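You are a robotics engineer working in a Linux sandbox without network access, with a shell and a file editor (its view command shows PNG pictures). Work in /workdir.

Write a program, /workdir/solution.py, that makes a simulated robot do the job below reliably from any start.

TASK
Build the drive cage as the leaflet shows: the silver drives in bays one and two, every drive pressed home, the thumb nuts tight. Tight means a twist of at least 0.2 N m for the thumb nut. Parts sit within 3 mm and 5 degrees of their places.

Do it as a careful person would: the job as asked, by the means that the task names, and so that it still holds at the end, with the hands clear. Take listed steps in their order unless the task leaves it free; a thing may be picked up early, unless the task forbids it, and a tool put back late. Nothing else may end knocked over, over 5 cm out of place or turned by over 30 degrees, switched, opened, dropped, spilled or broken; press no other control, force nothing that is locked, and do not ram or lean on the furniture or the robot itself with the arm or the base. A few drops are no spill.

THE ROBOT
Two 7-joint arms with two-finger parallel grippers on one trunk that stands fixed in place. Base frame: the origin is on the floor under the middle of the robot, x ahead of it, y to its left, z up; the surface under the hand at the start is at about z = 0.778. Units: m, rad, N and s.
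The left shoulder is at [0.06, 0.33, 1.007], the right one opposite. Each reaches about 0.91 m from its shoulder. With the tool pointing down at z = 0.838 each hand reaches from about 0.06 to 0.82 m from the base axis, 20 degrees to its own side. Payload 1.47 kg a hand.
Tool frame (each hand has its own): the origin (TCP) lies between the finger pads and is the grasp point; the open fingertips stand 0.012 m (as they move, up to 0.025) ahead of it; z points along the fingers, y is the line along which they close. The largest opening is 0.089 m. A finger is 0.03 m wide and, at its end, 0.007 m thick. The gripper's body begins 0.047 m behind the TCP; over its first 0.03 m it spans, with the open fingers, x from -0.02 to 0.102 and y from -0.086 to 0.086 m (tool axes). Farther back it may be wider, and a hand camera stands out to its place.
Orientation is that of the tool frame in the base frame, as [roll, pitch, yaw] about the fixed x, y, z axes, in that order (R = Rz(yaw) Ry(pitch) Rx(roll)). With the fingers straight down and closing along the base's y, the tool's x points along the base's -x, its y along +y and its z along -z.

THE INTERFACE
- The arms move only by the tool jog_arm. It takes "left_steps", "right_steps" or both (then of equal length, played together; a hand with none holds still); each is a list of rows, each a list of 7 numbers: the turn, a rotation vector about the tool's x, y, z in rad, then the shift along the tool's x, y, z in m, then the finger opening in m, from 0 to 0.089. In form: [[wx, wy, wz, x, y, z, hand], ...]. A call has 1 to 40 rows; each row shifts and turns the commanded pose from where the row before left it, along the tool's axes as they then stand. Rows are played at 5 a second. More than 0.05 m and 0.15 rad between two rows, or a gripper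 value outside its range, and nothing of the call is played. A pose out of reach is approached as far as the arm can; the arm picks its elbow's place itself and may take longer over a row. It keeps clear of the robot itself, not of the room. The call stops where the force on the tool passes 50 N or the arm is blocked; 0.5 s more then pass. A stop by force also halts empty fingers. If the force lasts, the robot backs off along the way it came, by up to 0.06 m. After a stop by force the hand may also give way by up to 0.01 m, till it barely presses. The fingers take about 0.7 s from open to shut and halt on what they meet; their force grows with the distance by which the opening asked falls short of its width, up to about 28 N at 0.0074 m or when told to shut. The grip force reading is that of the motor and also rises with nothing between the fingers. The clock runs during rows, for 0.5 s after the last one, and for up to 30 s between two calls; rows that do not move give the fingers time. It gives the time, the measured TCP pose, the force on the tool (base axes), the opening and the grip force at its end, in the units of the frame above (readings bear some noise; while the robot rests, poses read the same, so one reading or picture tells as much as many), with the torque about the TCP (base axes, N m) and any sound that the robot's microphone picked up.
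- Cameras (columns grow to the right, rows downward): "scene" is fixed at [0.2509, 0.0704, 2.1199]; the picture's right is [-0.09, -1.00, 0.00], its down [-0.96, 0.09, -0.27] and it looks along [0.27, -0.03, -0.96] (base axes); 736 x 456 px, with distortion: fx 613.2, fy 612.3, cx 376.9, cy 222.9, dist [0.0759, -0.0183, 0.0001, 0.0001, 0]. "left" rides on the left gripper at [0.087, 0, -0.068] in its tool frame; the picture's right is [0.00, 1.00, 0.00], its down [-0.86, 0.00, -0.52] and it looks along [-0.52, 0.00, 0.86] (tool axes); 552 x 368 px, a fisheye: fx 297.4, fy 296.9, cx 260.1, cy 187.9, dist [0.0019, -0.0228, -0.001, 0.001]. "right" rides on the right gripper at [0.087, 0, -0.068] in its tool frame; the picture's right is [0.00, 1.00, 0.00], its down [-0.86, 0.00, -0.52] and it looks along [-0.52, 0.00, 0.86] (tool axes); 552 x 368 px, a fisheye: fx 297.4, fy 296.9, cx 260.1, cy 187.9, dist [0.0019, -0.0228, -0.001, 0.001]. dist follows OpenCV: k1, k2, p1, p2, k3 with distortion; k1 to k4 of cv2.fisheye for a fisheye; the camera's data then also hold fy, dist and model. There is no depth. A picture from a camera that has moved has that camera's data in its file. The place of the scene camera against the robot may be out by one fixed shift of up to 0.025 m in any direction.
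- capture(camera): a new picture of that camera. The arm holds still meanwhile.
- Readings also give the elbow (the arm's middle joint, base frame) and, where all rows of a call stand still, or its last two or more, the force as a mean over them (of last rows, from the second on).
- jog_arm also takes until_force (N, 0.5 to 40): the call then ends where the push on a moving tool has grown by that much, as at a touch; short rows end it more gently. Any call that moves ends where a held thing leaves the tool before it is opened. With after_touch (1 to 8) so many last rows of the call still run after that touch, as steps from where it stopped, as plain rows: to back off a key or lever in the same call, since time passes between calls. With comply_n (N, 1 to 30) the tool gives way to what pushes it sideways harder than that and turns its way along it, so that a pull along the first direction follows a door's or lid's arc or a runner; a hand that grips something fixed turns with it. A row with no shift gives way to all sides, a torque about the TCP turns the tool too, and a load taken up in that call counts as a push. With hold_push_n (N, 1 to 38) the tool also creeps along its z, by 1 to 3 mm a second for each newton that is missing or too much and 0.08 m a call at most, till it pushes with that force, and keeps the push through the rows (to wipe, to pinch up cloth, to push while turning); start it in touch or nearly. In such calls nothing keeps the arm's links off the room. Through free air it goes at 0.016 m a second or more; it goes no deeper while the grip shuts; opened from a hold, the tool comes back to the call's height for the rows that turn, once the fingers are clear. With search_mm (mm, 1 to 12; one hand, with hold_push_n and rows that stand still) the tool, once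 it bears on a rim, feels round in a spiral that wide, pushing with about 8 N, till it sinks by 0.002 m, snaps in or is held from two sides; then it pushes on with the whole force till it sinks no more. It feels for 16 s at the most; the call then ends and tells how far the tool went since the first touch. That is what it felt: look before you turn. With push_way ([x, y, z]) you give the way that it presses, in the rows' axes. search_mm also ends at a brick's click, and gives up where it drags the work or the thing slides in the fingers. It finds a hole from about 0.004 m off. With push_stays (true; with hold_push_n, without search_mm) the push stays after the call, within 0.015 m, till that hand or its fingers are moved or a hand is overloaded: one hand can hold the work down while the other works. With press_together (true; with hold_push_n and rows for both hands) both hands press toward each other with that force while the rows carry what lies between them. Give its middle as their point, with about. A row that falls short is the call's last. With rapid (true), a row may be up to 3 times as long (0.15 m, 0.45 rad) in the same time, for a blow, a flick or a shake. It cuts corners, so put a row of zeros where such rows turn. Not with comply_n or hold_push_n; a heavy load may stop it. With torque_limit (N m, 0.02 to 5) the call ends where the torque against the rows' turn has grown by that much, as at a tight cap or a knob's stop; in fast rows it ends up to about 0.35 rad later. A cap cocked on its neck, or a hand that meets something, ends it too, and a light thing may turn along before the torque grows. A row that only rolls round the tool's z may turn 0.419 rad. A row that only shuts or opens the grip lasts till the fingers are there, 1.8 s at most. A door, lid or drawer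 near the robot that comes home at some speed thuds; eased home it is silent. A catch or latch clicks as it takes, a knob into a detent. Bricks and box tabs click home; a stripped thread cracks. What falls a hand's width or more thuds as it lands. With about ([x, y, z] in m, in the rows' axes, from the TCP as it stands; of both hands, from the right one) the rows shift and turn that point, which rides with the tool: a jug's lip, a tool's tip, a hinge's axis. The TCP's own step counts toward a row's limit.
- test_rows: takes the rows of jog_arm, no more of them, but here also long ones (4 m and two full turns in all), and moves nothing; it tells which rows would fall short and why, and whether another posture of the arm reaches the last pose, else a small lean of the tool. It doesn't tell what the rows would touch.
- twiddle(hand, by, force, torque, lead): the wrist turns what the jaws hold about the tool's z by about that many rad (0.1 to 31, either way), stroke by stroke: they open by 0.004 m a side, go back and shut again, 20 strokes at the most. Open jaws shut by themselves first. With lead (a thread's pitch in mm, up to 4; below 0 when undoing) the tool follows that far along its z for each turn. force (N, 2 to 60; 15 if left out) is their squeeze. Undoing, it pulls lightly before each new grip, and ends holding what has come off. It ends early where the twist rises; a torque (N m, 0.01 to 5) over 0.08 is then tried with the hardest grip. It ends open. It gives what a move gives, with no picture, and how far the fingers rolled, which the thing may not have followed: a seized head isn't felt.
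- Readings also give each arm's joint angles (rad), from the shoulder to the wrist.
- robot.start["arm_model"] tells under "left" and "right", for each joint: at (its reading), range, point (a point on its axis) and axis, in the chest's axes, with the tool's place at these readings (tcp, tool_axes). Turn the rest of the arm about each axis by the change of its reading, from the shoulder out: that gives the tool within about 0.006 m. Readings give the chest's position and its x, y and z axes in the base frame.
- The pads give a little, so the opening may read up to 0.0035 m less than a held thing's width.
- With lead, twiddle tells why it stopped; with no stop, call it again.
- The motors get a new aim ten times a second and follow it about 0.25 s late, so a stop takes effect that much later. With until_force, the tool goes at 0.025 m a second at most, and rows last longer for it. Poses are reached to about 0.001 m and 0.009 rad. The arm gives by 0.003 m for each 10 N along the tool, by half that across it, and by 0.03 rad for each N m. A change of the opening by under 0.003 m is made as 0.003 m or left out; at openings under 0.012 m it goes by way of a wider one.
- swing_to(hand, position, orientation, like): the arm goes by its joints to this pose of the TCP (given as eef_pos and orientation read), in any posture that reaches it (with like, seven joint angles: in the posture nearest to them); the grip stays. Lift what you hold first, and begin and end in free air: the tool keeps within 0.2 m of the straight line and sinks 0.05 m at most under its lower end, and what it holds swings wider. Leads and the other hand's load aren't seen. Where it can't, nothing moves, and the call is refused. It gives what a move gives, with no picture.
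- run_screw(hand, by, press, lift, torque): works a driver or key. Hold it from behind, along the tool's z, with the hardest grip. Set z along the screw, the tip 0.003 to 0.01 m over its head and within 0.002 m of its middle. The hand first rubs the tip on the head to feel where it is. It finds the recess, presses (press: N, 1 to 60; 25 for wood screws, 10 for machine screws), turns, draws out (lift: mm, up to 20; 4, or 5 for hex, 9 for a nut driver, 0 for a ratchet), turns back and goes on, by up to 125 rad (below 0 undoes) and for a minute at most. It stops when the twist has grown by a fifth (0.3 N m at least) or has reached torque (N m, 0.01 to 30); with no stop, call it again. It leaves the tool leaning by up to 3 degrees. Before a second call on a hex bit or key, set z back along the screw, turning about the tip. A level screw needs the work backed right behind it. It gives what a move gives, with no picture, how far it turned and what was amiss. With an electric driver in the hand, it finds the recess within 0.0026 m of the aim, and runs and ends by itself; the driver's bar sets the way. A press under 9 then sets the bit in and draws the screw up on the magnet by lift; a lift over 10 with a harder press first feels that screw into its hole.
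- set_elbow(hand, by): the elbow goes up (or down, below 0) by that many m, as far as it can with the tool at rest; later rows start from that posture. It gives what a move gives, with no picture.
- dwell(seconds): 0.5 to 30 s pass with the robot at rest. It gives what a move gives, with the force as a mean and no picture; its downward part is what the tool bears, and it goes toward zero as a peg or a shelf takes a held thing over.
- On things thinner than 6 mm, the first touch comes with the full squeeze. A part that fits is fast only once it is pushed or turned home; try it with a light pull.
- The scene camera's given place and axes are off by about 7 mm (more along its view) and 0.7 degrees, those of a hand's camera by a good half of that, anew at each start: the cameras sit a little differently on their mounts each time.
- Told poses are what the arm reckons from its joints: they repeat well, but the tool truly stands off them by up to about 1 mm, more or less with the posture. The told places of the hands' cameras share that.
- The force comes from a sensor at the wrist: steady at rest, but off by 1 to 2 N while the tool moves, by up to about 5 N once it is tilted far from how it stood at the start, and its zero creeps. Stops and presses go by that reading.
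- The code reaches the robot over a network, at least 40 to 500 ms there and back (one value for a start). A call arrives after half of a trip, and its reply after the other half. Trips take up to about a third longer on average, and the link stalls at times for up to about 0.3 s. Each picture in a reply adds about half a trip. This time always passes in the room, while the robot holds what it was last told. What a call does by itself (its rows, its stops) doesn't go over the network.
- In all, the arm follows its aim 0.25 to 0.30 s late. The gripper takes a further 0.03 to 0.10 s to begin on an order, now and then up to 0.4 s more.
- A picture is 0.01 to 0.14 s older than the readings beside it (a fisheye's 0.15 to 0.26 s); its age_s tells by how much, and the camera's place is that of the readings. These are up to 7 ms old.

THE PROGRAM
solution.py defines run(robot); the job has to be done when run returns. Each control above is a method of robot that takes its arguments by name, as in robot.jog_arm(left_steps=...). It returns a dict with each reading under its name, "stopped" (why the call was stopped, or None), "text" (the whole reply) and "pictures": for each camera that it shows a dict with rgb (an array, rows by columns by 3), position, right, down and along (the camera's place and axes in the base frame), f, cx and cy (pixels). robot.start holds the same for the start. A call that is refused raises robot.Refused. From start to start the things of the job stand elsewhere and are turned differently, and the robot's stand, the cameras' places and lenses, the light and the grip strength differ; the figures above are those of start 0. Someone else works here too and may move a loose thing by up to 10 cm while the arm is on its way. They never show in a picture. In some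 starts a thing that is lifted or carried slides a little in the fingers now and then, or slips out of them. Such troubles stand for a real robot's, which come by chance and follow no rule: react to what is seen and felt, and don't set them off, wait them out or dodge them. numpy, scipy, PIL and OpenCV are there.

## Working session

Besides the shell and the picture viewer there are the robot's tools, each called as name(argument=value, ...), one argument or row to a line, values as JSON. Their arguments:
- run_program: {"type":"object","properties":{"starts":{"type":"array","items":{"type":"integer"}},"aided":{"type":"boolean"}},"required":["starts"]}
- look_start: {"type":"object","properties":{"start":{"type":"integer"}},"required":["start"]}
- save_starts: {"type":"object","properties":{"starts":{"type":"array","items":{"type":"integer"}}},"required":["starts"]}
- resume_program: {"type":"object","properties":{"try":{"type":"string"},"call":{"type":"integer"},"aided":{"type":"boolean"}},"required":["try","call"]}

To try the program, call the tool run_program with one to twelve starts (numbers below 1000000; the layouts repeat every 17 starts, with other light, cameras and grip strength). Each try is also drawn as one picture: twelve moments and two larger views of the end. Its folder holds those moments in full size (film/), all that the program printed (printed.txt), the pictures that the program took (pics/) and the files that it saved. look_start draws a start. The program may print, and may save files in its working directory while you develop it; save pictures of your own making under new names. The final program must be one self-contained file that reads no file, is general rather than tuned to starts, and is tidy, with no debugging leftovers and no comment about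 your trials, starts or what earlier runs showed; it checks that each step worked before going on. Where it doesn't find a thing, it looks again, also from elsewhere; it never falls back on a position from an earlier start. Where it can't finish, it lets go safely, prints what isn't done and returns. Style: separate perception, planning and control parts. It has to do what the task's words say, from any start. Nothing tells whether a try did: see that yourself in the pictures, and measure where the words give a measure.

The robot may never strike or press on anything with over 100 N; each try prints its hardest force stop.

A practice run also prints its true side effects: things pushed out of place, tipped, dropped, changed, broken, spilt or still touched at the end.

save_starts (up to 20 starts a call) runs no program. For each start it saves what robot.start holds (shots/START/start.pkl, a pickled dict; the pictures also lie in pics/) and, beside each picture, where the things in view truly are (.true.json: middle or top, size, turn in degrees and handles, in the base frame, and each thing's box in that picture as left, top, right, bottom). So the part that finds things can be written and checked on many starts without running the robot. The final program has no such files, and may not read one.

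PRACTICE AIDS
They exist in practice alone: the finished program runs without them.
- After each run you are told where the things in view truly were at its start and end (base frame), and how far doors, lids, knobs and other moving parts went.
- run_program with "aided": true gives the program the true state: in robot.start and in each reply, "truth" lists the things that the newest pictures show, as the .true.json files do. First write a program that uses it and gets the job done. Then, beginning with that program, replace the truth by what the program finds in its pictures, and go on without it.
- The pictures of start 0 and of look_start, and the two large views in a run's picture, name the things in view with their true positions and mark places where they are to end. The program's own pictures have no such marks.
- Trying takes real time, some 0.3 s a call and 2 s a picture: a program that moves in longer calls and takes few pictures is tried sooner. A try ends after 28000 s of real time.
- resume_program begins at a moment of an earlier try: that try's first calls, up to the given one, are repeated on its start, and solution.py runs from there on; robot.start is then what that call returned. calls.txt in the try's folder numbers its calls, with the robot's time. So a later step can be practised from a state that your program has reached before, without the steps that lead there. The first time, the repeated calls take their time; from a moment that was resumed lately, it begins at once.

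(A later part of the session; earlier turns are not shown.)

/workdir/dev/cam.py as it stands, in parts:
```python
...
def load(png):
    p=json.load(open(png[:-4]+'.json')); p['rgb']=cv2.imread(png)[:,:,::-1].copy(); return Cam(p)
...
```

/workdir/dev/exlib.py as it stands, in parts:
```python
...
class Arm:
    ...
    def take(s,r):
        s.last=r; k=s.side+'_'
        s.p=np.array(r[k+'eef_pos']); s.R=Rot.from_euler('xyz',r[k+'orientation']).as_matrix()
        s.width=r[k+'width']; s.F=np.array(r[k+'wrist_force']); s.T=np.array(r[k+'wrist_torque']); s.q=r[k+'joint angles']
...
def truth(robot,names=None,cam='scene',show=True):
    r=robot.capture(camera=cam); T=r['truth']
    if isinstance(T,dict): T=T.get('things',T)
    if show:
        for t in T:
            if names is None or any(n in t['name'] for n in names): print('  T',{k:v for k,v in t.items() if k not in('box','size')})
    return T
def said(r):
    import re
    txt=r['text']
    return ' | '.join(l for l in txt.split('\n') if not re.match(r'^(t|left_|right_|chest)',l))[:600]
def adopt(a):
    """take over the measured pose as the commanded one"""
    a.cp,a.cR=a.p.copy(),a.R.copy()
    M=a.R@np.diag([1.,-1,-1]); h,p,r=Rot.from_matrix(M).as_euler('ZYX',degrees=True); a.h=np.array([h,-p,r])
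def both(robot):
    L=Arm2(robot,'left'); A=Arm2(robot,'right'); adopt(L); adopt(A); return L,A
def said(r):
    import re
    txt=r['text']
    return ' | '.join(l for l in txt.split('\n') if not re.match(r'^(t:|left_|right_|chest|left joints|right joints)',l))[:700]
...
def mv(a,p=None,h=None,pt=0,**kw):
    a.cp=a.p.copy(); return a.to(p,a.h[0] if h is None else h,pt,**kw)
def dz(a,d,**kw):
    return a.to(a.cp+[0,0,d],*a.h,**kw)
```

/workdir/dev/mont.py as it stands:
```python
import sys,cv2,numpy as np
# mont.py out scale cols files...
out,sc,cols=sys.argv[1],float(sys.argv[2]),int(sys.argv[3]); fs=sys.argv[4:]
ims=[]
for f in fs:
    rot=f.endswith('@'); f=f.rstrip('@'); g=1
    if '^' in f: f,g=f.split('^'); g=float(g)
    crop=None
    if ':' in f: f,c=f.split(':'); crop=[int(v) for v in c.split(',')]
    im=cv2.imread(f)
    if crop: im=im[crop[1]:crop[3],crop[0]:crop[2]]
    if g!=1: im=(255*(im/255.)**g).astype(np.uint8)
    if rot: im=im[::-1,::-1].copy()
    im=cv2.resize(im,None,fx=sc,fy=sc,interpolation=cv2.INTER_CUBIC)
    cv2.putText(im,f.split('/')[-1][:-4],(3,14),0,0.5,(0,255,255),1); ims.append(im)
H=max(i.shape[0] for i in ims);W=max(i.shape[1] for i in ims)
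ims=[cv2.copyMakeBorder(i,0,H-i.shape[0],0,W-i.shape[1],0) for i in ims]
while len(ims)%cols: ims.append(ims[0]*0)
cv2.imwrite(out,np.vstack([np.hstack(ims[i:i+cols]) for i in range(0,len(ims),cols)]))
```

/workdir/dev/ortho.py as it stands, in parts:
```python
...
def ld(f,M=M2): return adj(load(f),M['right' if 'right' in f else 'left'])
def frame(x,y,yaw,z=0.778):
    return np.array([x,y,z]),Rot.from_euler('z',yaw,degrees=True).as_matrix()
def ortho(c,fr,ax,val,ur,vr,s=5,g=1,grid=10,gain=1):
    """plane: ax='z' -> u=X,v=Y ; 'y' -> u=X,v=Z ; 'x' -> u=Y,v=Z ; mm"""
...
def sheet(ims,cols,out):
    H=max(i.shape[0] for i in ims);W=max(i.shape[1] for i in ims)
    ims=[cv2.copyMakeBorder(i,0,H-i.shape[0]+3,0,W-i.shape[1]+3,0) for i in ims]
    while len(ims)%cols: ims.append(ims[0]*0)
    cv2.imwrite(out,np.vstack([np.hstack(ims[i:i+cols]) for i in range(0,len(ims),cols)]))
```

```bash
cd /workdir; d=$(ls -d runs/* | tail -1); echo $d; cut -c1-250 $d/printed.txt | head -8; tail -1 $d/calls.txt; python3 dev/mont.py pics/m.png 1 3 $(ls $d/pics/*right.png | sed 's/$/^0.7/')
```

```text
runs/014_start2
shot None
right to [ 0.481 -0.18   0.809] [83.  0.  0.] err [ 0.3 -0.1 -0.4] [ 2.4  3.3 -1.6] w 0.0115 g 27.0 F [0.5 0.2 0.1] T [0.05 0.08 0.  ] None 279.9 1.0 q3 -0.07
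right to [ 0.481 -0.18   0.959] [83.  0.  0.] err [ 0.3 -0.8 -0.5] [ 2.4  3.3 -1.6] w 0.0115 g 27.0 F [-0.1  0.  -1.1] T [-0.02 -0.01  0.  ] None 281.9 1.5 q3 -0.061
[([0.481, -0.181, 0.943], -97.0, 0, [0.152, 0.104, 0.029])]
right to [0.5475 0.038  0.948 ] [90.  0.  0.] err [0.7 0.2 0.5] [ 1.  -3.6  3.2] w 0.0115 g 27.4 F [-0.2  0.3 -1. ] T [-0.05 -0.04  0.  ] None 285.5 1.6 q3 0.042
[([0.548, 0.038, 0.932], -90.0, 0, [0.152, 0.104, 0.029])]
right to [0.5475 0.038  0.908 ] [90.  0.  0.] err [ 0.5  0.9 17.7] [-2.  -5.6  2.2] w 0.0115 g 26.8 F [0.  0.5 0.1] T [-0.13 -0.03  0.01] stopped in row 7 (right hand): the force on the tool changed by as much as was asked; the commanded pose now lie
[([0.548, 0.038, 0.91], -90.0, 1, [0.152, 0.104, 0.029])]
213 305.7 s capture
```

View /workdir/pics/m.png

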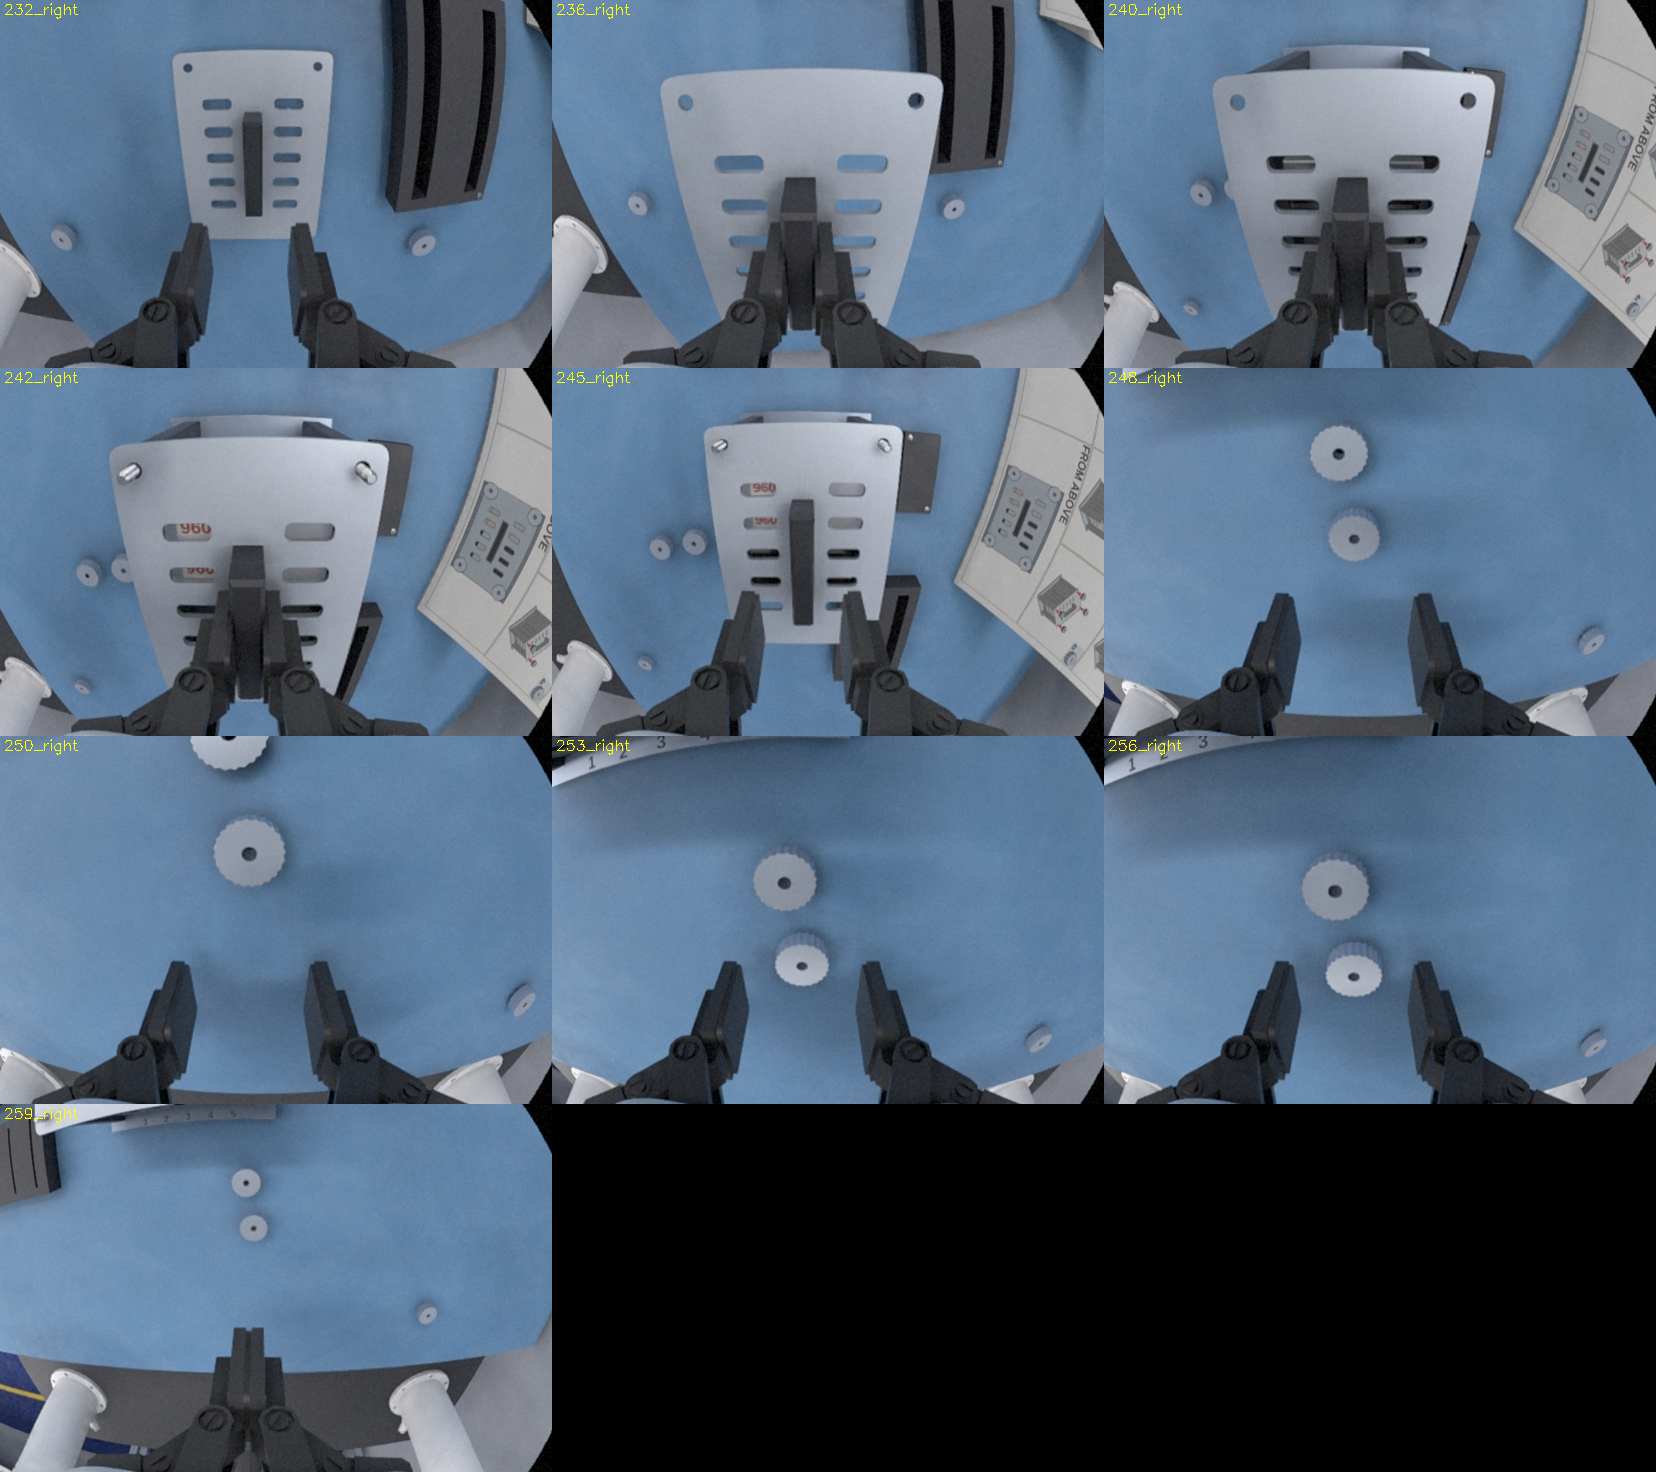

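```bash
cd /workdir
python3 - <<'EOF'
import sys; sys.path.insert(0,'dev')
from ortho import *
M=pickle.load(open('dev/mount2.pkl','rb'))
ims=[]
for f,(x,y) in (('250',(0.388,-0.019)),('256',(0.388,-0.019)),('248',(0.388,-0.019))):
    c=ld(f'runs/014_start2/pics/{f}_right.png',M)
    ims.append(ortho(c,frame(x,y,0),'z',14,(-25,25),(-25,25),s=9,grid=5))
c=ld(f'runs/014_start2/pics/256_right.png',M)
ims.append(ortho(c,frame(.388,-.019,0),'x',11.5,(-25,25),(-10,40),s=9,grid=5))
sheet(ims,4,'pics/m.png')
EOF
sed -n '200,213p' runs/014_start2/calls.txt | tr '\n' ';'
```

```text
200 290.7 s capture;201 293.9 s jog_arm;202 295.9 s jog_arm;203 296.0 s capture;204 297.6 s jog_arm;205 297.7 s capture;206 299.4 s jog_arm;207 299.4 s capture;208 300.9 s jog_arm;209 302.4 s jog_arm;210 302.4 s capture;211 303.6 s jog_arm;212 305.6 s jog_arm;213 305.7 s capture;
```

View /workdir/pics/m.png

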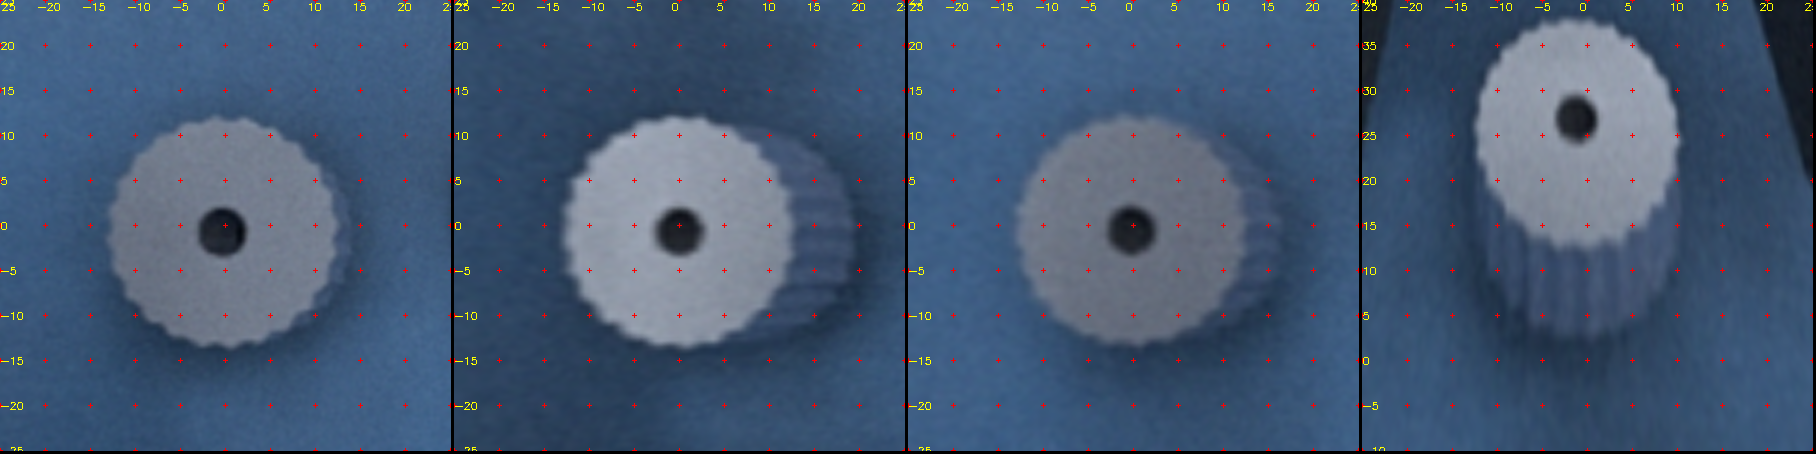

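```bash
cd /workdir; cat dev/exlib.py > solution.py; cat >> solution.py <<'EOF'
def run(robot):
    L,A=both(robot); A.w=0.0; q=dict(verbose=False)
    def tr(n,cam='right'):
        T=truth(robot,show=False,cam=cam); print([(t['centre'],t['yaw'],t['tilt']) for t in T if n in t['name'] or 'cover' in t['name']]); return [t for t in T if n in t['name']]
    mv(A,[0.388,-0.0195,0.95],90,w=0.04,**q); mv(A,[0.388,-0.0195,0.82],90,**q)
    dz(A,-0.04,step=0.005,until_force=3); dz(A,0.003,**q)
    dz(A,0,w=0); dz(A,0.16,still=3); tr('nut')
    mv(A,[0.5055,-0.028,0.96],90,**q); mv(A,[0.5055,-0.028,0.945],90,still=3); tr('nut')
    r=dz(A,-0.03,step=0.003,until_force=3); tr('nut')
    for i in range(2):
        t=time.time(); r=robot.twiddle(hand='right',by=12,lead=0.8,torque=0.3); A.take(r); print(A.p,A.width,A.F,said(r),r['t'],time.time()-t); tr('nut')
EOF
```

```text
(no output)
```

resume_program(
  try="014_start2",
  call=213,
  aided=true,
)

```text
start 2: the program ran to its end; ended at 417 s after 16 calls; force stops 0; side effects: none; picture: runs/015_start2/film.png
truly, at the start (base frame, m): cage floor middle [0.547, 0.038, 0.843], turned -90.0 degrees; backplane middle [0.662, 0.052, 0.793], turned -87.0 degrees; grooved wall middle [0.604, -0.145, 0.837], turned -90.0 degrees; grooved wall middle [0.656, -0.145, 0.837], turned 90.0 degrees; divider middle [0.49, 0.385, 0.822], turned -90.0 degrees; divider middle [0.49, 0.349, 0.822], turned -90.0 degrees; divider middle [0.49, 0.313, 0.822], turned -90.0 degrees; divider middle [0.49, 0.277, 0.822], turned -90.0 degrees; divider middle [0.49, 0.241, 0.822], turned -90.0 degrees; divider middle [0.49, 0.205, 0.822], turned -90.0 degrees; cage cover middle [0.481, -0.18, 0.792], turned -97.0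 degrees; flash drive middle [0.615, 0.249, 0.832], turned -90.0 degrees; flash drive middle [0.615, 0.387, 0.832], turned -90.0 degrees; disk drive middle [0.615, 0.203, 0.832], turned -90.0 degrees; disk drive middle [0.615, 0.295, 0.832], turned -90.0 degrees; disk drive middle [0.615, 0.341, 0.832], turned -90.0 degrees
truly, at the end (base frame, m): cage floor middle [0.547, 0.037, 0.843], turned -90.0 degrees; backplane middle [0.547, 0.038, 0.793], turned -90.0 degrees; grooved wall middle [0.504, 0.038, 0.839], turned -90.0 degrees; grooved wall middle [0.59, 0.038, 0.839], turned 90.0 degrees; divider middle [0.548, -0.012, 0.838], turned -90.0 degrees; divider middle [0.548, 0.008, 0.838], turned -90.0 degrees; divider middle [0.548, 0.028, 0.838], turned -90.0 degrees; divider middle [0.546, 0.048, 0.838], turned -90.0 degrees; divider middle [0.547, 0.068, 0.838], turned -90.0 degrees; divider middle [0.547, 0.088, 0.838], turned -90.0 degrees; cage cover middle [0.548, 0.038, 0.908], turned -90.0 degrees; flash drive middle [0.547, 0.078, 0.843], turned -90.0 degrees; flash drive middle [0.547, 0.058, 0.843], turned -91.0 degrees; disk drive middle [0.615, 0.203, 0.832], turned -90.0 degrees; disk drive middle [0.615, 0.295, 0.832], turned -90.0 degrees; disk drive middle [0.615, 0.341, 0.832], turned -90.0 degrees
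right to [ 0.388  -0.0195  0.78  ] [90.  0.  0.] err [ 0.  -0.6 27.7] [ 4.  -7.6 -4.8] w 0.04 g 0.1 F [0.1 0.  1. ] T [-0.03  0.02  0.  ] stopped in row 5 (right hand): the force on the tool changed by as much as was asked; the commanded pose now lies on the row's line, as far along as the tool got 311.8 1.1 q3 0.052
right to [ 0.388  -0.0201  0.8107] [90.  0.  0.] err [0.5 0.1 0.3] [-2.   0.4  3.2] w 0.0259 g 27.2 F [0.5 0.1 0. ] T [-0.02  0.07 -0.01] None 313.6 1.1 q3 0.054
right to [ 0.388  -0.0201  0.9707] [90.  0.  0.] err [ 1.1  0.2 -0.4] [-5.   3.6  3.2] w 0.0259 g 26.7 F [0.  0.1 0.3] T [-0.04 -0.01 -0.01] None 315.6 1.8 q3 0.072
[([0.548, 0.038, 0.91], -90.0, 1)]
right to [ 0.5055 -0.028   0.945 ] [90.  0.  0.] err [ 0.4 -0.3 -0.2] [-5.   3.6  3.2] w 0.0259 g 26.8 F [ 0.2  0.1 -0.2] T [-0.03  0.02  0.  ] None 319.9 1.8 q3 0.01
[([0.548, 0.038, 0.91], -90.0, 1)]
right to [ 0.5055 -0.028   0.915 ] [90.  0.  0.] err [ 1.  -0.1 26.2] [-5.   3.6  3.2] w 0.0259 g 27.5 F [0.6 0.3 0.8] T [-0.01  0.02 -0.01] stopped in row 4 (right hand): the force on the tool changed by as much as was asked; the commanded pose now lies on the row's line, as far along as the tool got 321.3 1.8 q3 0.012
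[([0.548, 0.038, 0.91], -90.0, 1)]
[ 0.5055 -0.0287  0.9365] 0.0396 [-0.1  0.1  0.1] fingers rolled: 12.008 | strokes: 5 367.5 61.644007444381714
[([0.548, 0.038, 0.908], -90.0, 0)]
[ 0.505  -0.0287  0.9354] 0.0383 [0.  0.1 0. ] fingers rolled: 12.008 | strokes: 5 416.6 71.89323377609253
[([0.548, 0.038, 0.908], -90.0, 0)]
```

```bash
cd /workdir; d=$(ls -d runs/* | tail -1); echo $d; cut -c1-250 $d/printed.txt | head -3; tail -1 $d/calls.txt; python3 dev/mont.py pics/m.png 1 3 $(ls $d/pics/*right.png | sed 's/$/^0.7/')
```

```text
runs/015_start2
right to [ 0.388  -0.0195  0.78  ] [90.  0.  0.] err [ 0.  -0.6 27.7] [ 4.  -7.6 -4.8] w 0.04 g 0.1 F [0.1 0.  1. ] T [-0.03  0.02  0.  ] stopped in row 5 (right hand): the force on the tool changed by as much as was asked; the commanded pose now lie
right to [ 0.388  -0.0201  0.8107] [90.  0.  0.] err [0.5 0.1 0.3] [-2.   0.4  3.2] w 0.0259 g 27.2 F [0.5 0.1 0. ] T [-0.02  0.07 -0.01] None 313.6 1.1 q3 0.054
right to [ 0.388  -0.0201  0.9707] [90.  0.  0.] err [ 1.1  0.2 -0.4] [-5.   3.6  3.2] w 0.0259 g 26.7 F [0.  0.1 0.3] T [-0.04 -0.01 -0.01] None 315.6 1.8 q3 0.072
229 416.7 s capture
```

View /workdir/pics/m.png

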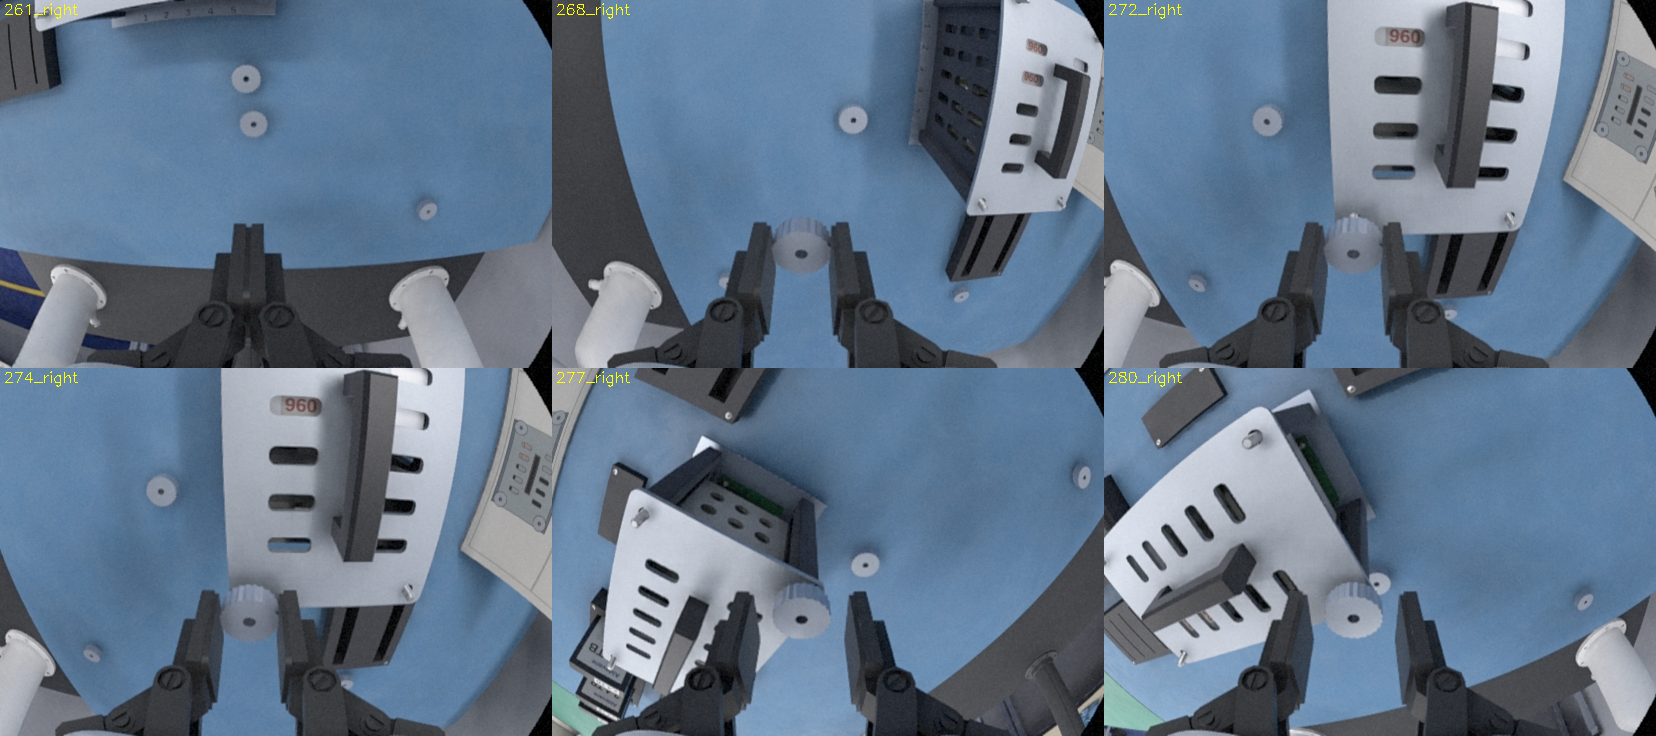

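```bash
cd /workdir; ls -l --time-style=full-iso runs/007_start*/printed.txt runs/007_start*/pics/008_right.png | cut -c30-; python3 - <<'EOF'
import sys; sys.path.insert(0,'dev')
from ortho import *
M=pickle.load(open('dev/mount2.pkl','rb'))
ims=[]
for f in ('274','277','280'):
    c=ld(f'runs/015_start2/pics/{f}_right.png',M)
    d=np.array([0.5055,-0.0285,0])-c.p; a=np.degrees(np.arctan2(d[1],d[0]))
    ims.append(ortho(c,frame(0.5055,-0.0285,a),'x',0,(-25,25),(110,160),s=9,grid=5,g=0.8))
sheet(ims,3,'pics/m.png')
EOF
```

```text
25 1970-01-01 00:00:00.000000000 +0000 runs/007_start0/pics/008_right.png
53 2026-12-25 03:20:56.657604887 +0000 runs/007_start0/printed.txt
70 1970-01-01 00:00:00.000000000 +0000 runs/007_start1/pics/008_right.png
64 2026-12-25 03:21:00.833605063 +0000 runs/007_start1/printed.txt
52 1970-01-01 00:00:00.000000000 +0000 runs/007_start3/pics/008_right.png
66 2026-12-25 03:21:35.993606546 +0000 runs/007_start3/printed.txt
50 1970-01-01 00:00:00.000000000 +0000 runs/007_start4/pics/008_right.png
81 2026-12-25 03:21:56.293607402 +0000 runs/007_start4/printed.txt
74 1970-01-01 00:00:00.000000000 +0000 runs/007_start5/pics/008_right.png
39 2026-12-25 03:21:32.897606415 +0000 runs/007_start5/printed.txt
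41 1970-01-01 00:00:00.000000000 +0000 runs/007_start6/pics/008_right.png
66 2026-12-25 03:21:33.125606425 +0000 runs/007_start6/printed.txt
50 1970-01-01 00:00:00.000000000 +0000 runs/007_start7/pics/008_right.png
37 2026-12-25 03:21:36.825606581 +0000 runs/007_start7/printed.txt
27 1970-01-01 00:00:00.000000000 +0000 runs/007_start8/pics/008_right.png
28 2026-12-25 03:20:59.081604989 +0000 runs/007_start8/printed.txt
41 1970-01-01 00:00:00.000000000 +0000 runs/007_start9/pics/008_right.png
32 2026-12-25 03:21:04.509605218 +0000 runs/007_start9/printed.txt
```

View /workdir/pics/m.png

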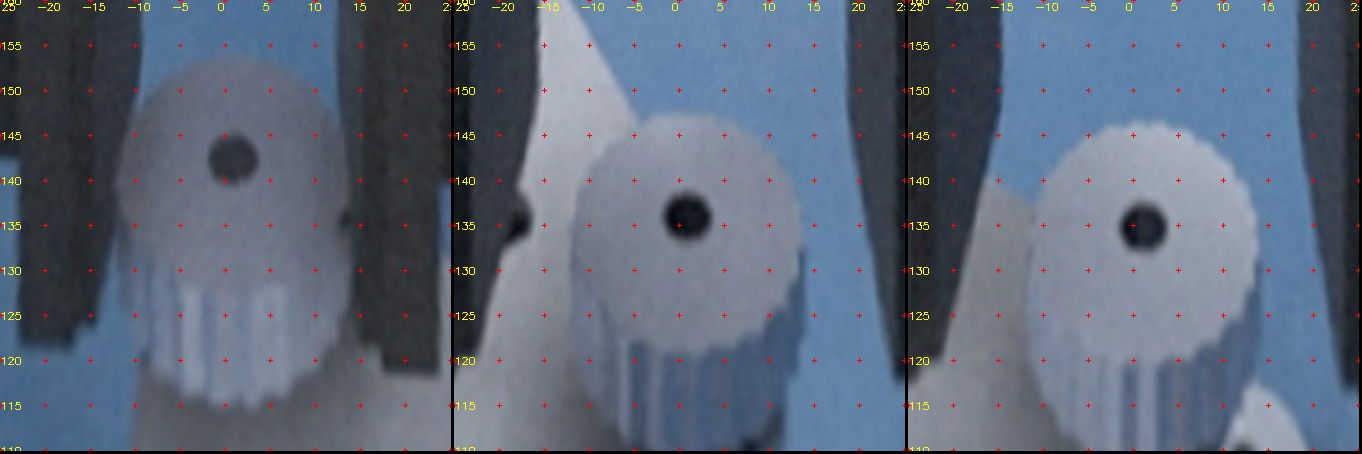

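```bash
cd /workdir; cat dev/exlib.py > solution.py; cat >> solution.py <<'EOF'
def run(robot):
    L,A=both(robot); A.w=0.039; q=dict(verbose=False)
    def tr(n,cam='right'):
        T=truth(robot,show=False,cam=cam); print([(t['centre'],t['yaw'],t['tilt']) for t in T if n in t['name'] or 'cover' in t['name'] or 'floor' in t['name']]); return [t for t in T if n in t['name']]
    t=time.time(); r=robot.twiddle(hand='right',by=25,lead=0.8,torque=0.3); A.take(r); print(A.p,A.width,A.F,said(r),r['t'],time.time()-t); tr('nut')
    adopt(A); print(A.h,A.q)
    dz(A,0.04,w=0.039,**q)
    mv(A,[0.283,-0.234,0.95],0,w=0.04,**q); mv(A,[0.283,-0.234,0.82],0,**q)
    dz(A,-0.04,step=0.005,until_force=3); dz(A,0.003,**q)
    dz(A,0,w=0); dz(A,0.16,still=3,**q); tr('nut')
    mv(A,[0.589,-0.029,0.96],90,**q); mv(A,[0.589,-0.029,0.94],90,still=3); tr('nut')
    r=dz(A,-0.03,step=0.003,until_force=3); print(r['text'][-200:])
    for i in range(3): dz(A,-0.0015,still=2)
    tr('nut')
EOF
```

```text
(no output)
```

resume_program(
  try="015_start2",
  call=229,
  aided=true,
)

```text
start 2: the program ran to its end; ended at 367 s after 18 calls; force stops 0; side effects: dc nut2 is still touched; picture: runs/016_start2/film.png
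truly, at the start (base frame, m): cage floor middle [0.547, 0.038, 0.843], turned -90.0 degrees; backplane middle [0.662, 0.052, 0.793], turned -87.0 degrees; grooved wall middle [0.604, -0.145, 0.837], turned -90.0 degrees; grooved wall middle [0.656, -0.145, 0.837], turned 90.0 degrees; divider middle [0.49, 0.385, 0.822], turned -90.0 degrees; divider middle [0.49, 0.349, 0.822], turned -90.0 degrees; divider middle [0.49, 0.313, 0.822], turned -90.0 degrees; divider middle [0.49, 0.277, 0.822], turned -90.0 degrees; divider middle [0.49, 0.241, 0.822], turned -90.0 degrees; divider middle [0.49, 0.205, 0.822], turned -90.0 degrees; cage cover middle [0.481, -0.18, 0.792], turned -97.0 degrees; flash drive middle [0.615, 0.249, 0.832], turned -90.0 degrees; flash drive middle [0.615, 0.387, 0.832], turned -90.0 degrees; disk drive middle [0.615, 0.203, 0.832], turned -90.0 degrees; disk drive middle [0.615, 0.295, 0.832], turned -90.0 degrees; disk drive middle [0.615, 0.341, 0.832], turned -90.0 degrees
truly, at the end (base frame, m): cage floor middle [0.547, 0.038, 0.843], turned -90.0 degrees; backplane middle [0.547, 0.038, 0.793], turned -91.0 degrees; grooved wall middle [0.504, 0.039, 0.839], turned -90.0 degrees; grooved wall middle [0.59, 0.038, 0.839], turned 90.0 degrees; divider middle [0.548, -0.012, 0.838], turned -91.0 degrees; divider middle [0.547, 0.009, 0.838], turned -90.0 degrees; divider middle [0.548, 0.028, 0.838], turned -91.0 degrees; divider middle [0.548, 0.088, 0.838], turned -90.0 degrees; cage cover middle [0.548, 0.038, 0.91], turned -90.0 degrees; flash drive middle [0.548, 0.078, 0.843], turned -90.0 degrees; flash drive middle [0.548, 0.058, 0.843], turned -91.0 degrees; disk drive middle [0.615, 0.203, 0.832], turned -90.0 degrees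; disk drive middle [0.615, 0.295, 0.832], turned -90.0 degrees; disk drive middle [0.615, 0.341, 0.832], turned -90.0 degrees; thumb nut middle [0.548, -0.137, 0.785], turned -76.0 degrees; thumb nut middle [0.589, -0.029, 0.909], turned 70.0 degrees
[ 0.5061 -0.0288  0.9379] 0.0 [-0.1  0.3  0.4] fingers rolled: 0.0 | strokes: 0 | stopped: the jaws are shut, and hold nothing 346.6 1.5350127220153809
[([0.547, 0.038, 0.843], -90.0, 0), ([0.548, 0.038, 0.91], -90.0, 1), ([0.548, -0.137, 0.785], -76.0, 0), ([0.283, -0.234, 0.785], -28.0, 0)]
[50.0192 -0.2865 -0.2058] [0.562, 0.255, 0.038, 1.805, -0.016, 1.087, -0.267]
right to [ 0.283 -0.234  0.78 ] [0. 0. 0.] err [ 0.  -0.1 22.3] [-0.6  0.   0. ] w 0.0389 g 0.1 F [-0.3 -2.   2.3] T [-0.01  0.02  0.03] stopped in row 6 (right hand): the force on the tool changed by as much as was asked; the commanded pose now lies on the row's line, as far along as the tool got 352.8 1.2 q3 0.033
right to [ 0.283  -0.2341  0.8053] [0. 0. 0.] err [-0.2 -0.2  0.2] [-0.6 -2.  -0. ] w 0.0245 g 27.1 F [ 0.4 -0.2  0.1] T [ 0.    0.05 -0.01] None 354.6 0.9 q3 0.035
[([0.547, 0.038, 0.843], -90.0, 0), ([0.548, 0.038, 0.91], -90.0, 1), ([0.548, -0.137, 0.785], -76.0, 0), ([0.283, -0.234, 0.946], -20.0, 1)]
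right to [ 0.589 -0.029  0.94 ] [90.  0.  0.] err [-1.   0.6 -0.5] [-2.  -3.6 -3.8] w 0.0245 g 27.3 F [0.  0.1 0.1] T [-0.03  0.    0.  ] None 361.3 1.6 q3 0.024
[([0.547, 0.038, 0.843], -90.0, 0), ([0.548, 0.038, 0.91], -90.0, 1), ([0.548, -0.137, 0.785], -76.0, 0), ([0.588, -0.028, 0.92], 69.0, 0)]
right to [ 0.589 -0.029  0.91 ] [90.  0.  0.] err [-0.3 -0.1 17.9] [-2.  -3.6 -3.8] w 0.0245 g 27.2 F [ 0.  -0.1  0.8] T [-0.03 -0.02 -0.01] stopped in row 6 (right hand): the force on the tool changed by as much as was asked; the commanded pose now lies on the row's line, as far along as the tool got 363.1 2.9 q3 0.024
.0], [0.0, 1.0, 0.0], [0.0, 0.0, 1.0]]
stopped in row 6 (right hand): the force on the tool changed by as much as was asked; the commanded pose now lies on the row's line, as far along as the tool got
right to [ 0.5887 -0.0291  0.9264] [90.  0.  0.] err [ 0.  -0.1  1.5] [ 1.  -1.6  5.2] w 0.0245 g 27.0 F [-0.7 -0.3  3.2] T [-0.11 -0.11  0.01] None 364.3 2.3 q3 0.028
right to [ 0.5887 -0.0291  0.9249] [90.  0.  0.] err [ 0.  -0.1  2.9] [3.  0.6 5.2] w 0.0245 g 27.0 F [-0.4 -1.3  5.9] T [-0.1   0.    0.04] None 365.5 2.1 q3 0.028
right to [ 0.5887 -0.0291  0.9234] [90.  0.  0.] err [ 0.  -0.1  4.4] [ 3.  -1.6  5.2] w 0.0239 g 26.7 F [-0.9 -1.7  7.1] T [-0.12  0.03  0.03] None 366.7 2.3 q3 0.028
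[([0.547, 0.038, 0.843], -90.0, 0), ([0.548, 0.038, 0.91], -90.0, 1), ([0.548, -0.137, 0.785], -76.0, 0), ([0.589, -0.029, 0.909], 70.0, 0)]
```

```bash
cd /workdir; d=$(ls -d runs/* | tail -1); echo $d; cut -c1-450 $d/printed.txt | head -5; tail -1 $d/calls.txt; python3 dev/mont.py pics/m.png 1 3 $(ls $d/pics/*right.png | sed 's/$/^0.7/')
```

```text
runs/016_start2
[ 0.5061 -0.0288  0.9379] 0.0 [-0.1  0.3  0.4] fingers rolled: 0.0 | strokes: 0 | stopped: the jaws are shut, and hold nothing 346.6 1.5350127220153809
[([0.547, 0.038, 0.843], -90.0, 0), ([0.548, 0.038, 0.91], -90.0, 1), ([0.548, -0.137, 0.785], -76.0, 0), ([0.283, -0.234, 0.785], -28.0, 0)]
[50.0192 -0.2865 -0.2058] [0.562, 0.255, 0.038, 1.805, -0.016, 1.087, -0.267]
right to [ 0.283 -0.234  0.78 ] [0. 0. 0.] err [ 0.  -0.1 22.3] [-0.6  0.   0. ] w 0.0389 g 0.1 F [-0.3 -2.   2.3] T [-0.01  0.02  0.03] stopped in row 6 (right hand): the force on the tool changed by as much as was asked; the commanded pose now lies on the row's line, as far along as the tool got 352.8 1.2 q3 0.033
right to [ 0.283  -0.2341  0.8053] [0. 0. 0.] err [-0.2 -0.2  0.2] [-0.6 -2.  -0. ] w 0.0245 g 27.1 F [ 0.4 -0.2  0.1] T [ 0.    0.05 -0.01] None 354.6 0.9 q3 0.035
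247 366.8 s capture
```

View /workdir/pics/m.png

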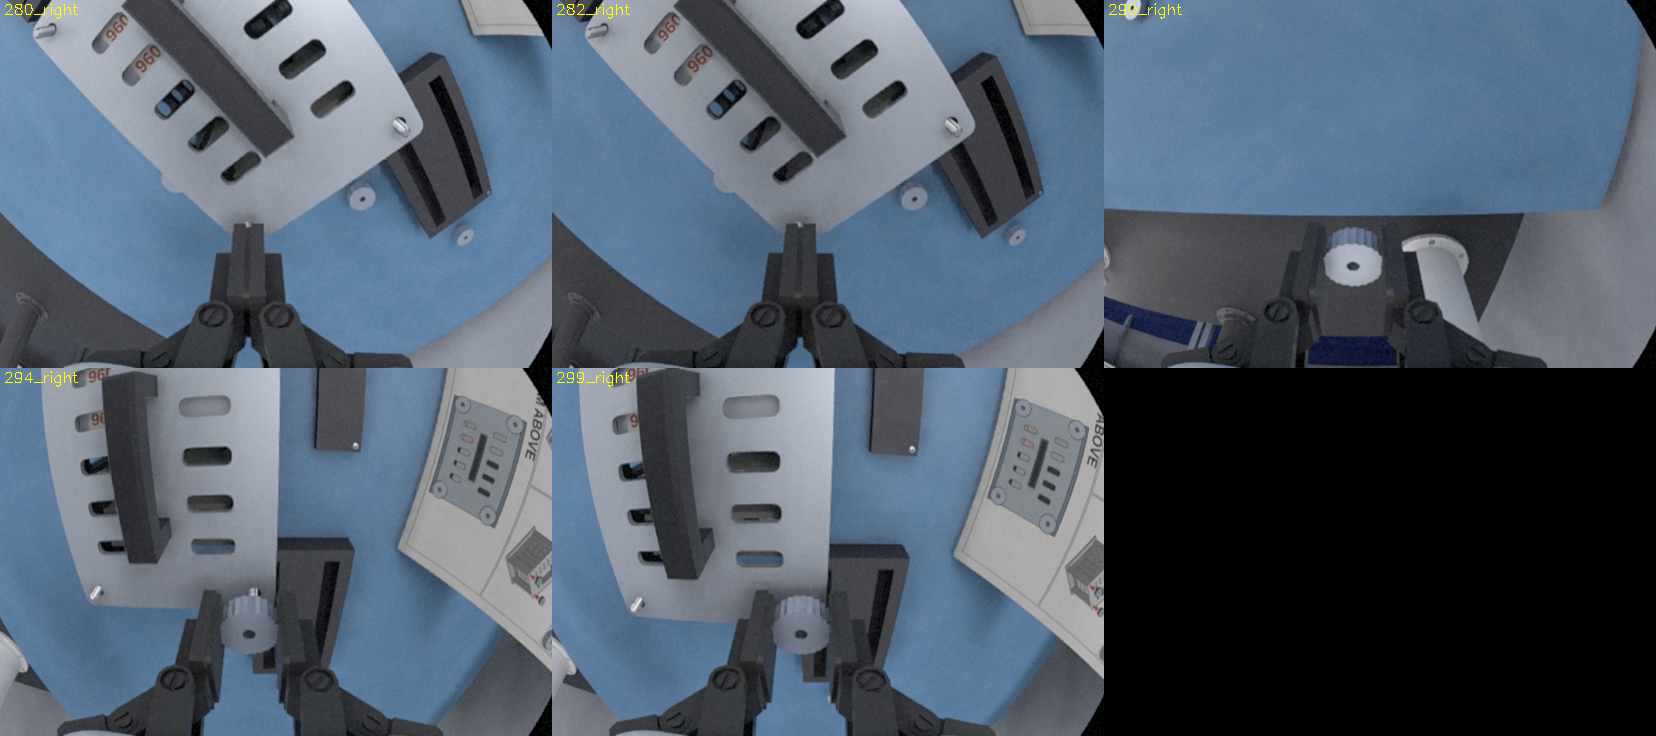

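```bash
cd /workdir
cat dev/exlib.py > solution.py; cat >> solution.py <<'EOF'
def run(robot):
    L,A=both(robot); A.w=0.0; q=dict(verbose=False)
    def tr(n,cam='right'):
        T=truth(robot,show=False,cam=cam); print([(t['centre'],t['yaw'],t['tilt']) for t in T if n in t['name'] and t['centre'][2]>.85 or 'cover' in t['name'] or 'floor' in t['name']]); return [t for t in T if n in t['name']]
    def roll(a,w,**kw):
        n=int(np.ceil(abs(a)/0.41)); t=time.time()
        r=robot.jog_arm(right_steps=[[0,0,a/n,0,0,0,w]]*n,**kw); A.take(r); print(round(a,2),A.p,A.q,A.width,A.F,A.T,said(r)[:150],r['t'],round(time.time()-t,1)); return r
    def grip(w,d=0):
        r=robot.jog_arm(right_steps=[[0,0,0,0,0,d,w]]); A.take(r)
    grip(0,-0.0015)
    for i in range(9):
        r=roll(2.5-A.q[6],0,torque_limit=0.12)
        if r['stopped']: break
        grip(0.034); tr('nut'); roll(-2.5-A.q[6],0.034); grip(0)
    tr('nut')
    t=time.time(); r=robot.twiddle(hand='right',by=4,lead=0.8,torque=0.28); A.take(r); print(A.p,A.width,A.F,said(r),r['t'],time.time()-t); tr('nut')
EOF
```

```text
(no output)
```

resume_program(
  try="016_start2",
  call=247,
  aided=true,
)

```text
start 2: the program ran to its end; ended at 450 s after 45 calls; force stops 0; side effects: none; picture: runs/017_start2/film.png
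truly, at the start (base frame, m): cage floor middle [0.547, 0.038, 0.843], turned -90.0 degrees; backplane middle [0.662, 0.052, 0.793], turned -87.0 degrees; grooved wall middle [0.604, -0.145, 0.837], turned -90.0 degrees; grooved wall middle [0.656, -0.145, 0.837], turned 90.0 degrees; divider middle [0.49, 0.385, 0.822], turned -90.0 degrees; divider middle [0.49, 0.349, 0.822], turned -90.0 degrees; divider middle [0.49, 0.313, 0.822], turned -90.0 degrees; divider middle [0.49, 0.277, 0.822], turned -90.0 degrees; divider middle [0.49, 0.241, 0.822], turned -90.0 degrees; divider middle [0.49, 0.205, 0.822], turned -90.0 degrees; cage cover middle [0.481, -0.18, 0.792], turned -97.0 degrees; flash drive middle [0.615, 0.249, 0.832], turned -90.0 degrees; flash drive middle [0.615, 0.387, 0.832], turned -90.0 degrees; disk drive middle [0.615, 0.203, 0.832], turned -90.0 degrees; disk drive middle [0.615, 0.295, 0.832], turned -90.0 degrees; disk drive middle [0.615, 0.341, 0.832], turned -90.0 degrees
truly, at the end (base frame, m): cage floor middle [0.547, 0.037, 0.843], turned -91.0 degrees; backplane middle [0.547, 0.037, 0.793], turned -91.0 degrees; grooved wall middle [0.505, 0.039, 0.839], turned -91.0 degrees; grooved wall middle [0.59, 0.037, 0.839], turned 89.0 degrees; divider middle [0.547, -0.012, 0.838], turned -91.0 degrees; divider middle [0.547, 0.008, 0.838], turned -91.0 degrees; divider middle [0.548, 0.028, 0.838], turned -91.0 degrees; divider middle [0.548, 0.087, 0.838], turned -91.0 degrees; cage cover middle [0.548, 0.038, 0.908], turned -91.0 degrees; flash drive middle [0.548, 0.077, 0.843], turned -91.0 degrees; flash drive middle [0.548, 0.057, 0.843], turned -92.0 degrees; disk drive middle [0.615, 0.203, 0.832], turned -90.0 degrees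; disk drive middle [0.615, 0.295, 0.832], turned -90.0 degrees; disk drive middle [0.615, 0.341, 0.832], turned -90.0 degrees; thumb nut middle [0.548, -0.137, 0.785], turned -76.0 degrees; thumb nut middle [0.588, -0.03, 0.904], turned 39.0 degrees
, 0.908], -91.0, 0)]
-4.76 [ 0.5883 -0.0293  0.9253] [0.328, 0.517, 0.244, 1.473, -0.12, 1.169, -2.258] 0.034 [0.2 0.1 0.1] [-0.03  0.01  0.  ]  390.4 2.4
4.76 [ 0.5884 -0.0297  0.9249] [0.904, 0.557, -0.513, 1.475, 0.284, 1.185, 2.267] 0.0239 [ 1.7 -2.   0. ] [ 0.09 -0.08 -0.01]  394.4 10.0
[([0.547, 0.037, 0.843], -91.0, 0), ([0.548, 0.038, 0.908], -91.0, 0)]
-4.76 [ 0.5879 -0.029   0.9251] [0.335, 0.517, 0.236, 1.475, -0.12, 1.169, -2.255] 0.034 [-0.2  0.6  0. ] [-0.09 -0.03 -0.02]  398.5 3.0
4.75 [ 0.5879 -0.0301  0.9243] [0.901, 0.553, -0.508, 1.478, 0.281, 1.183, 2.26] 0.0239 [-1.4 -2.9  0.5] [-0.03 -0.08  0.02]  402.9 10.5
[([0.547, 0.037, 0.843], -91.0, 0), ([0.547, 0.038, 0.908], -91.0, 0)]
-4.76 [ 0.5886 -0.0296  0.9248] [0.321, 0.518, 0.255, 1.475, -0.134, 1.169, -2.265] 0.034 [ 0.1 -0.1  0.3] [-0.01  0.02 -0.01]  407.0 2.2
4.75 [ 0.5883 -0.0301  0.9242] [0.923, 0.56, -0.538, 1.48, 0.3, 1.185, 2.243] 0.0239 [ 0.3 -3.2  0. ] [0.03 0.07 0.03]  411.0 9.8
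[([0.547, 0.037, 0.843], -91.0, 0), ([0.547, 0.038, 0.908], -91.0, 0)]
-4.74 [ 0.5883 -0.0293  0.9254] [0.316, 0.517, 0.262, 1.477, -0.136, 1.168, -2.239] 0.034 [ 0.1 -0.2  0.4] [ 0.    0.02 -0.02]  415.1 2.4
4.74 [ 0.5883 -0.0296  0.9247] [0.915, 0.557, -0.525, 1.48, 0.293, 1.182, 2.244] 0.0239 [-0.3 -0.2  0.5] [-0.01  0.03 -0.02]  419.1 10.5
[([0.547, 0.037, 0.843], -91.0, 0), ([0.547, 0.038, 0.908], -91.0, 0)]
-4.74 [ 0.5888 -0.0289  0.9252] [0.305, 0.52, 0.276, 1.477, -0.143, 1.166, -2.243] 0.0344 [0.  0.  0.3] [-0.02  0.    0.  ]  423.4 3.6
4.74 [ 0.5886 -0.0291  0.9244] [0.904, 0.555, -0.513, 1.477, 0.286, 1.182, 2.248] 0.0239 [1.2 0.  0.5] [-0.05  0.04 -0.03]  428.2 14.9
[([0.547, 0.037, 0.843], -91.0, 0), ([0.548, 0.038, 0.908], -91.0, 0)]
-4.75 [ 0.5886 -0.0291  0.9254] [0.33, 0.515, 0.244, 1.478, -0.127, 1.164, -2.255] 0.0344 [0.1 0.1 0.4] [-0.03  0.02 -0.01]  433.1 2.8
4.75 [ 0.5882 -0.0297  0.925 ] [0.459, 0.503, 0.075, 1.484, -0.04, 1.157, -1.112] 0.0239 [ 0.1 -1.1  0.8] [-0.1   0.05 -0.08] stopped in row 5 (right hand): the torque grew by the amount asked; the commanded pose is now the measured one 435.5 4.3
[([0.547, 0.037, 0.843], -91.0, 0), ([0.548, 0.038, 0.908], -91.0, 0), ([0.588, -0.03, 0.904], 72.0, 0)]
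[ 0.5881 -0.0299  0.9251] 0.0364 [ 0.  -0.2  0.4] fingers rolled: 0.942 | strokes: 2 | stopped: the twist at the wrist rose to the torque asked for 450.2 23.958240747451782
[([0.547, 0.037, 0.843], -91.0, 0), ([0.548, 0.038, 0.908], -91.0, 0), ([0.588, -0.03, 0.904], 39.0, 0)]
```

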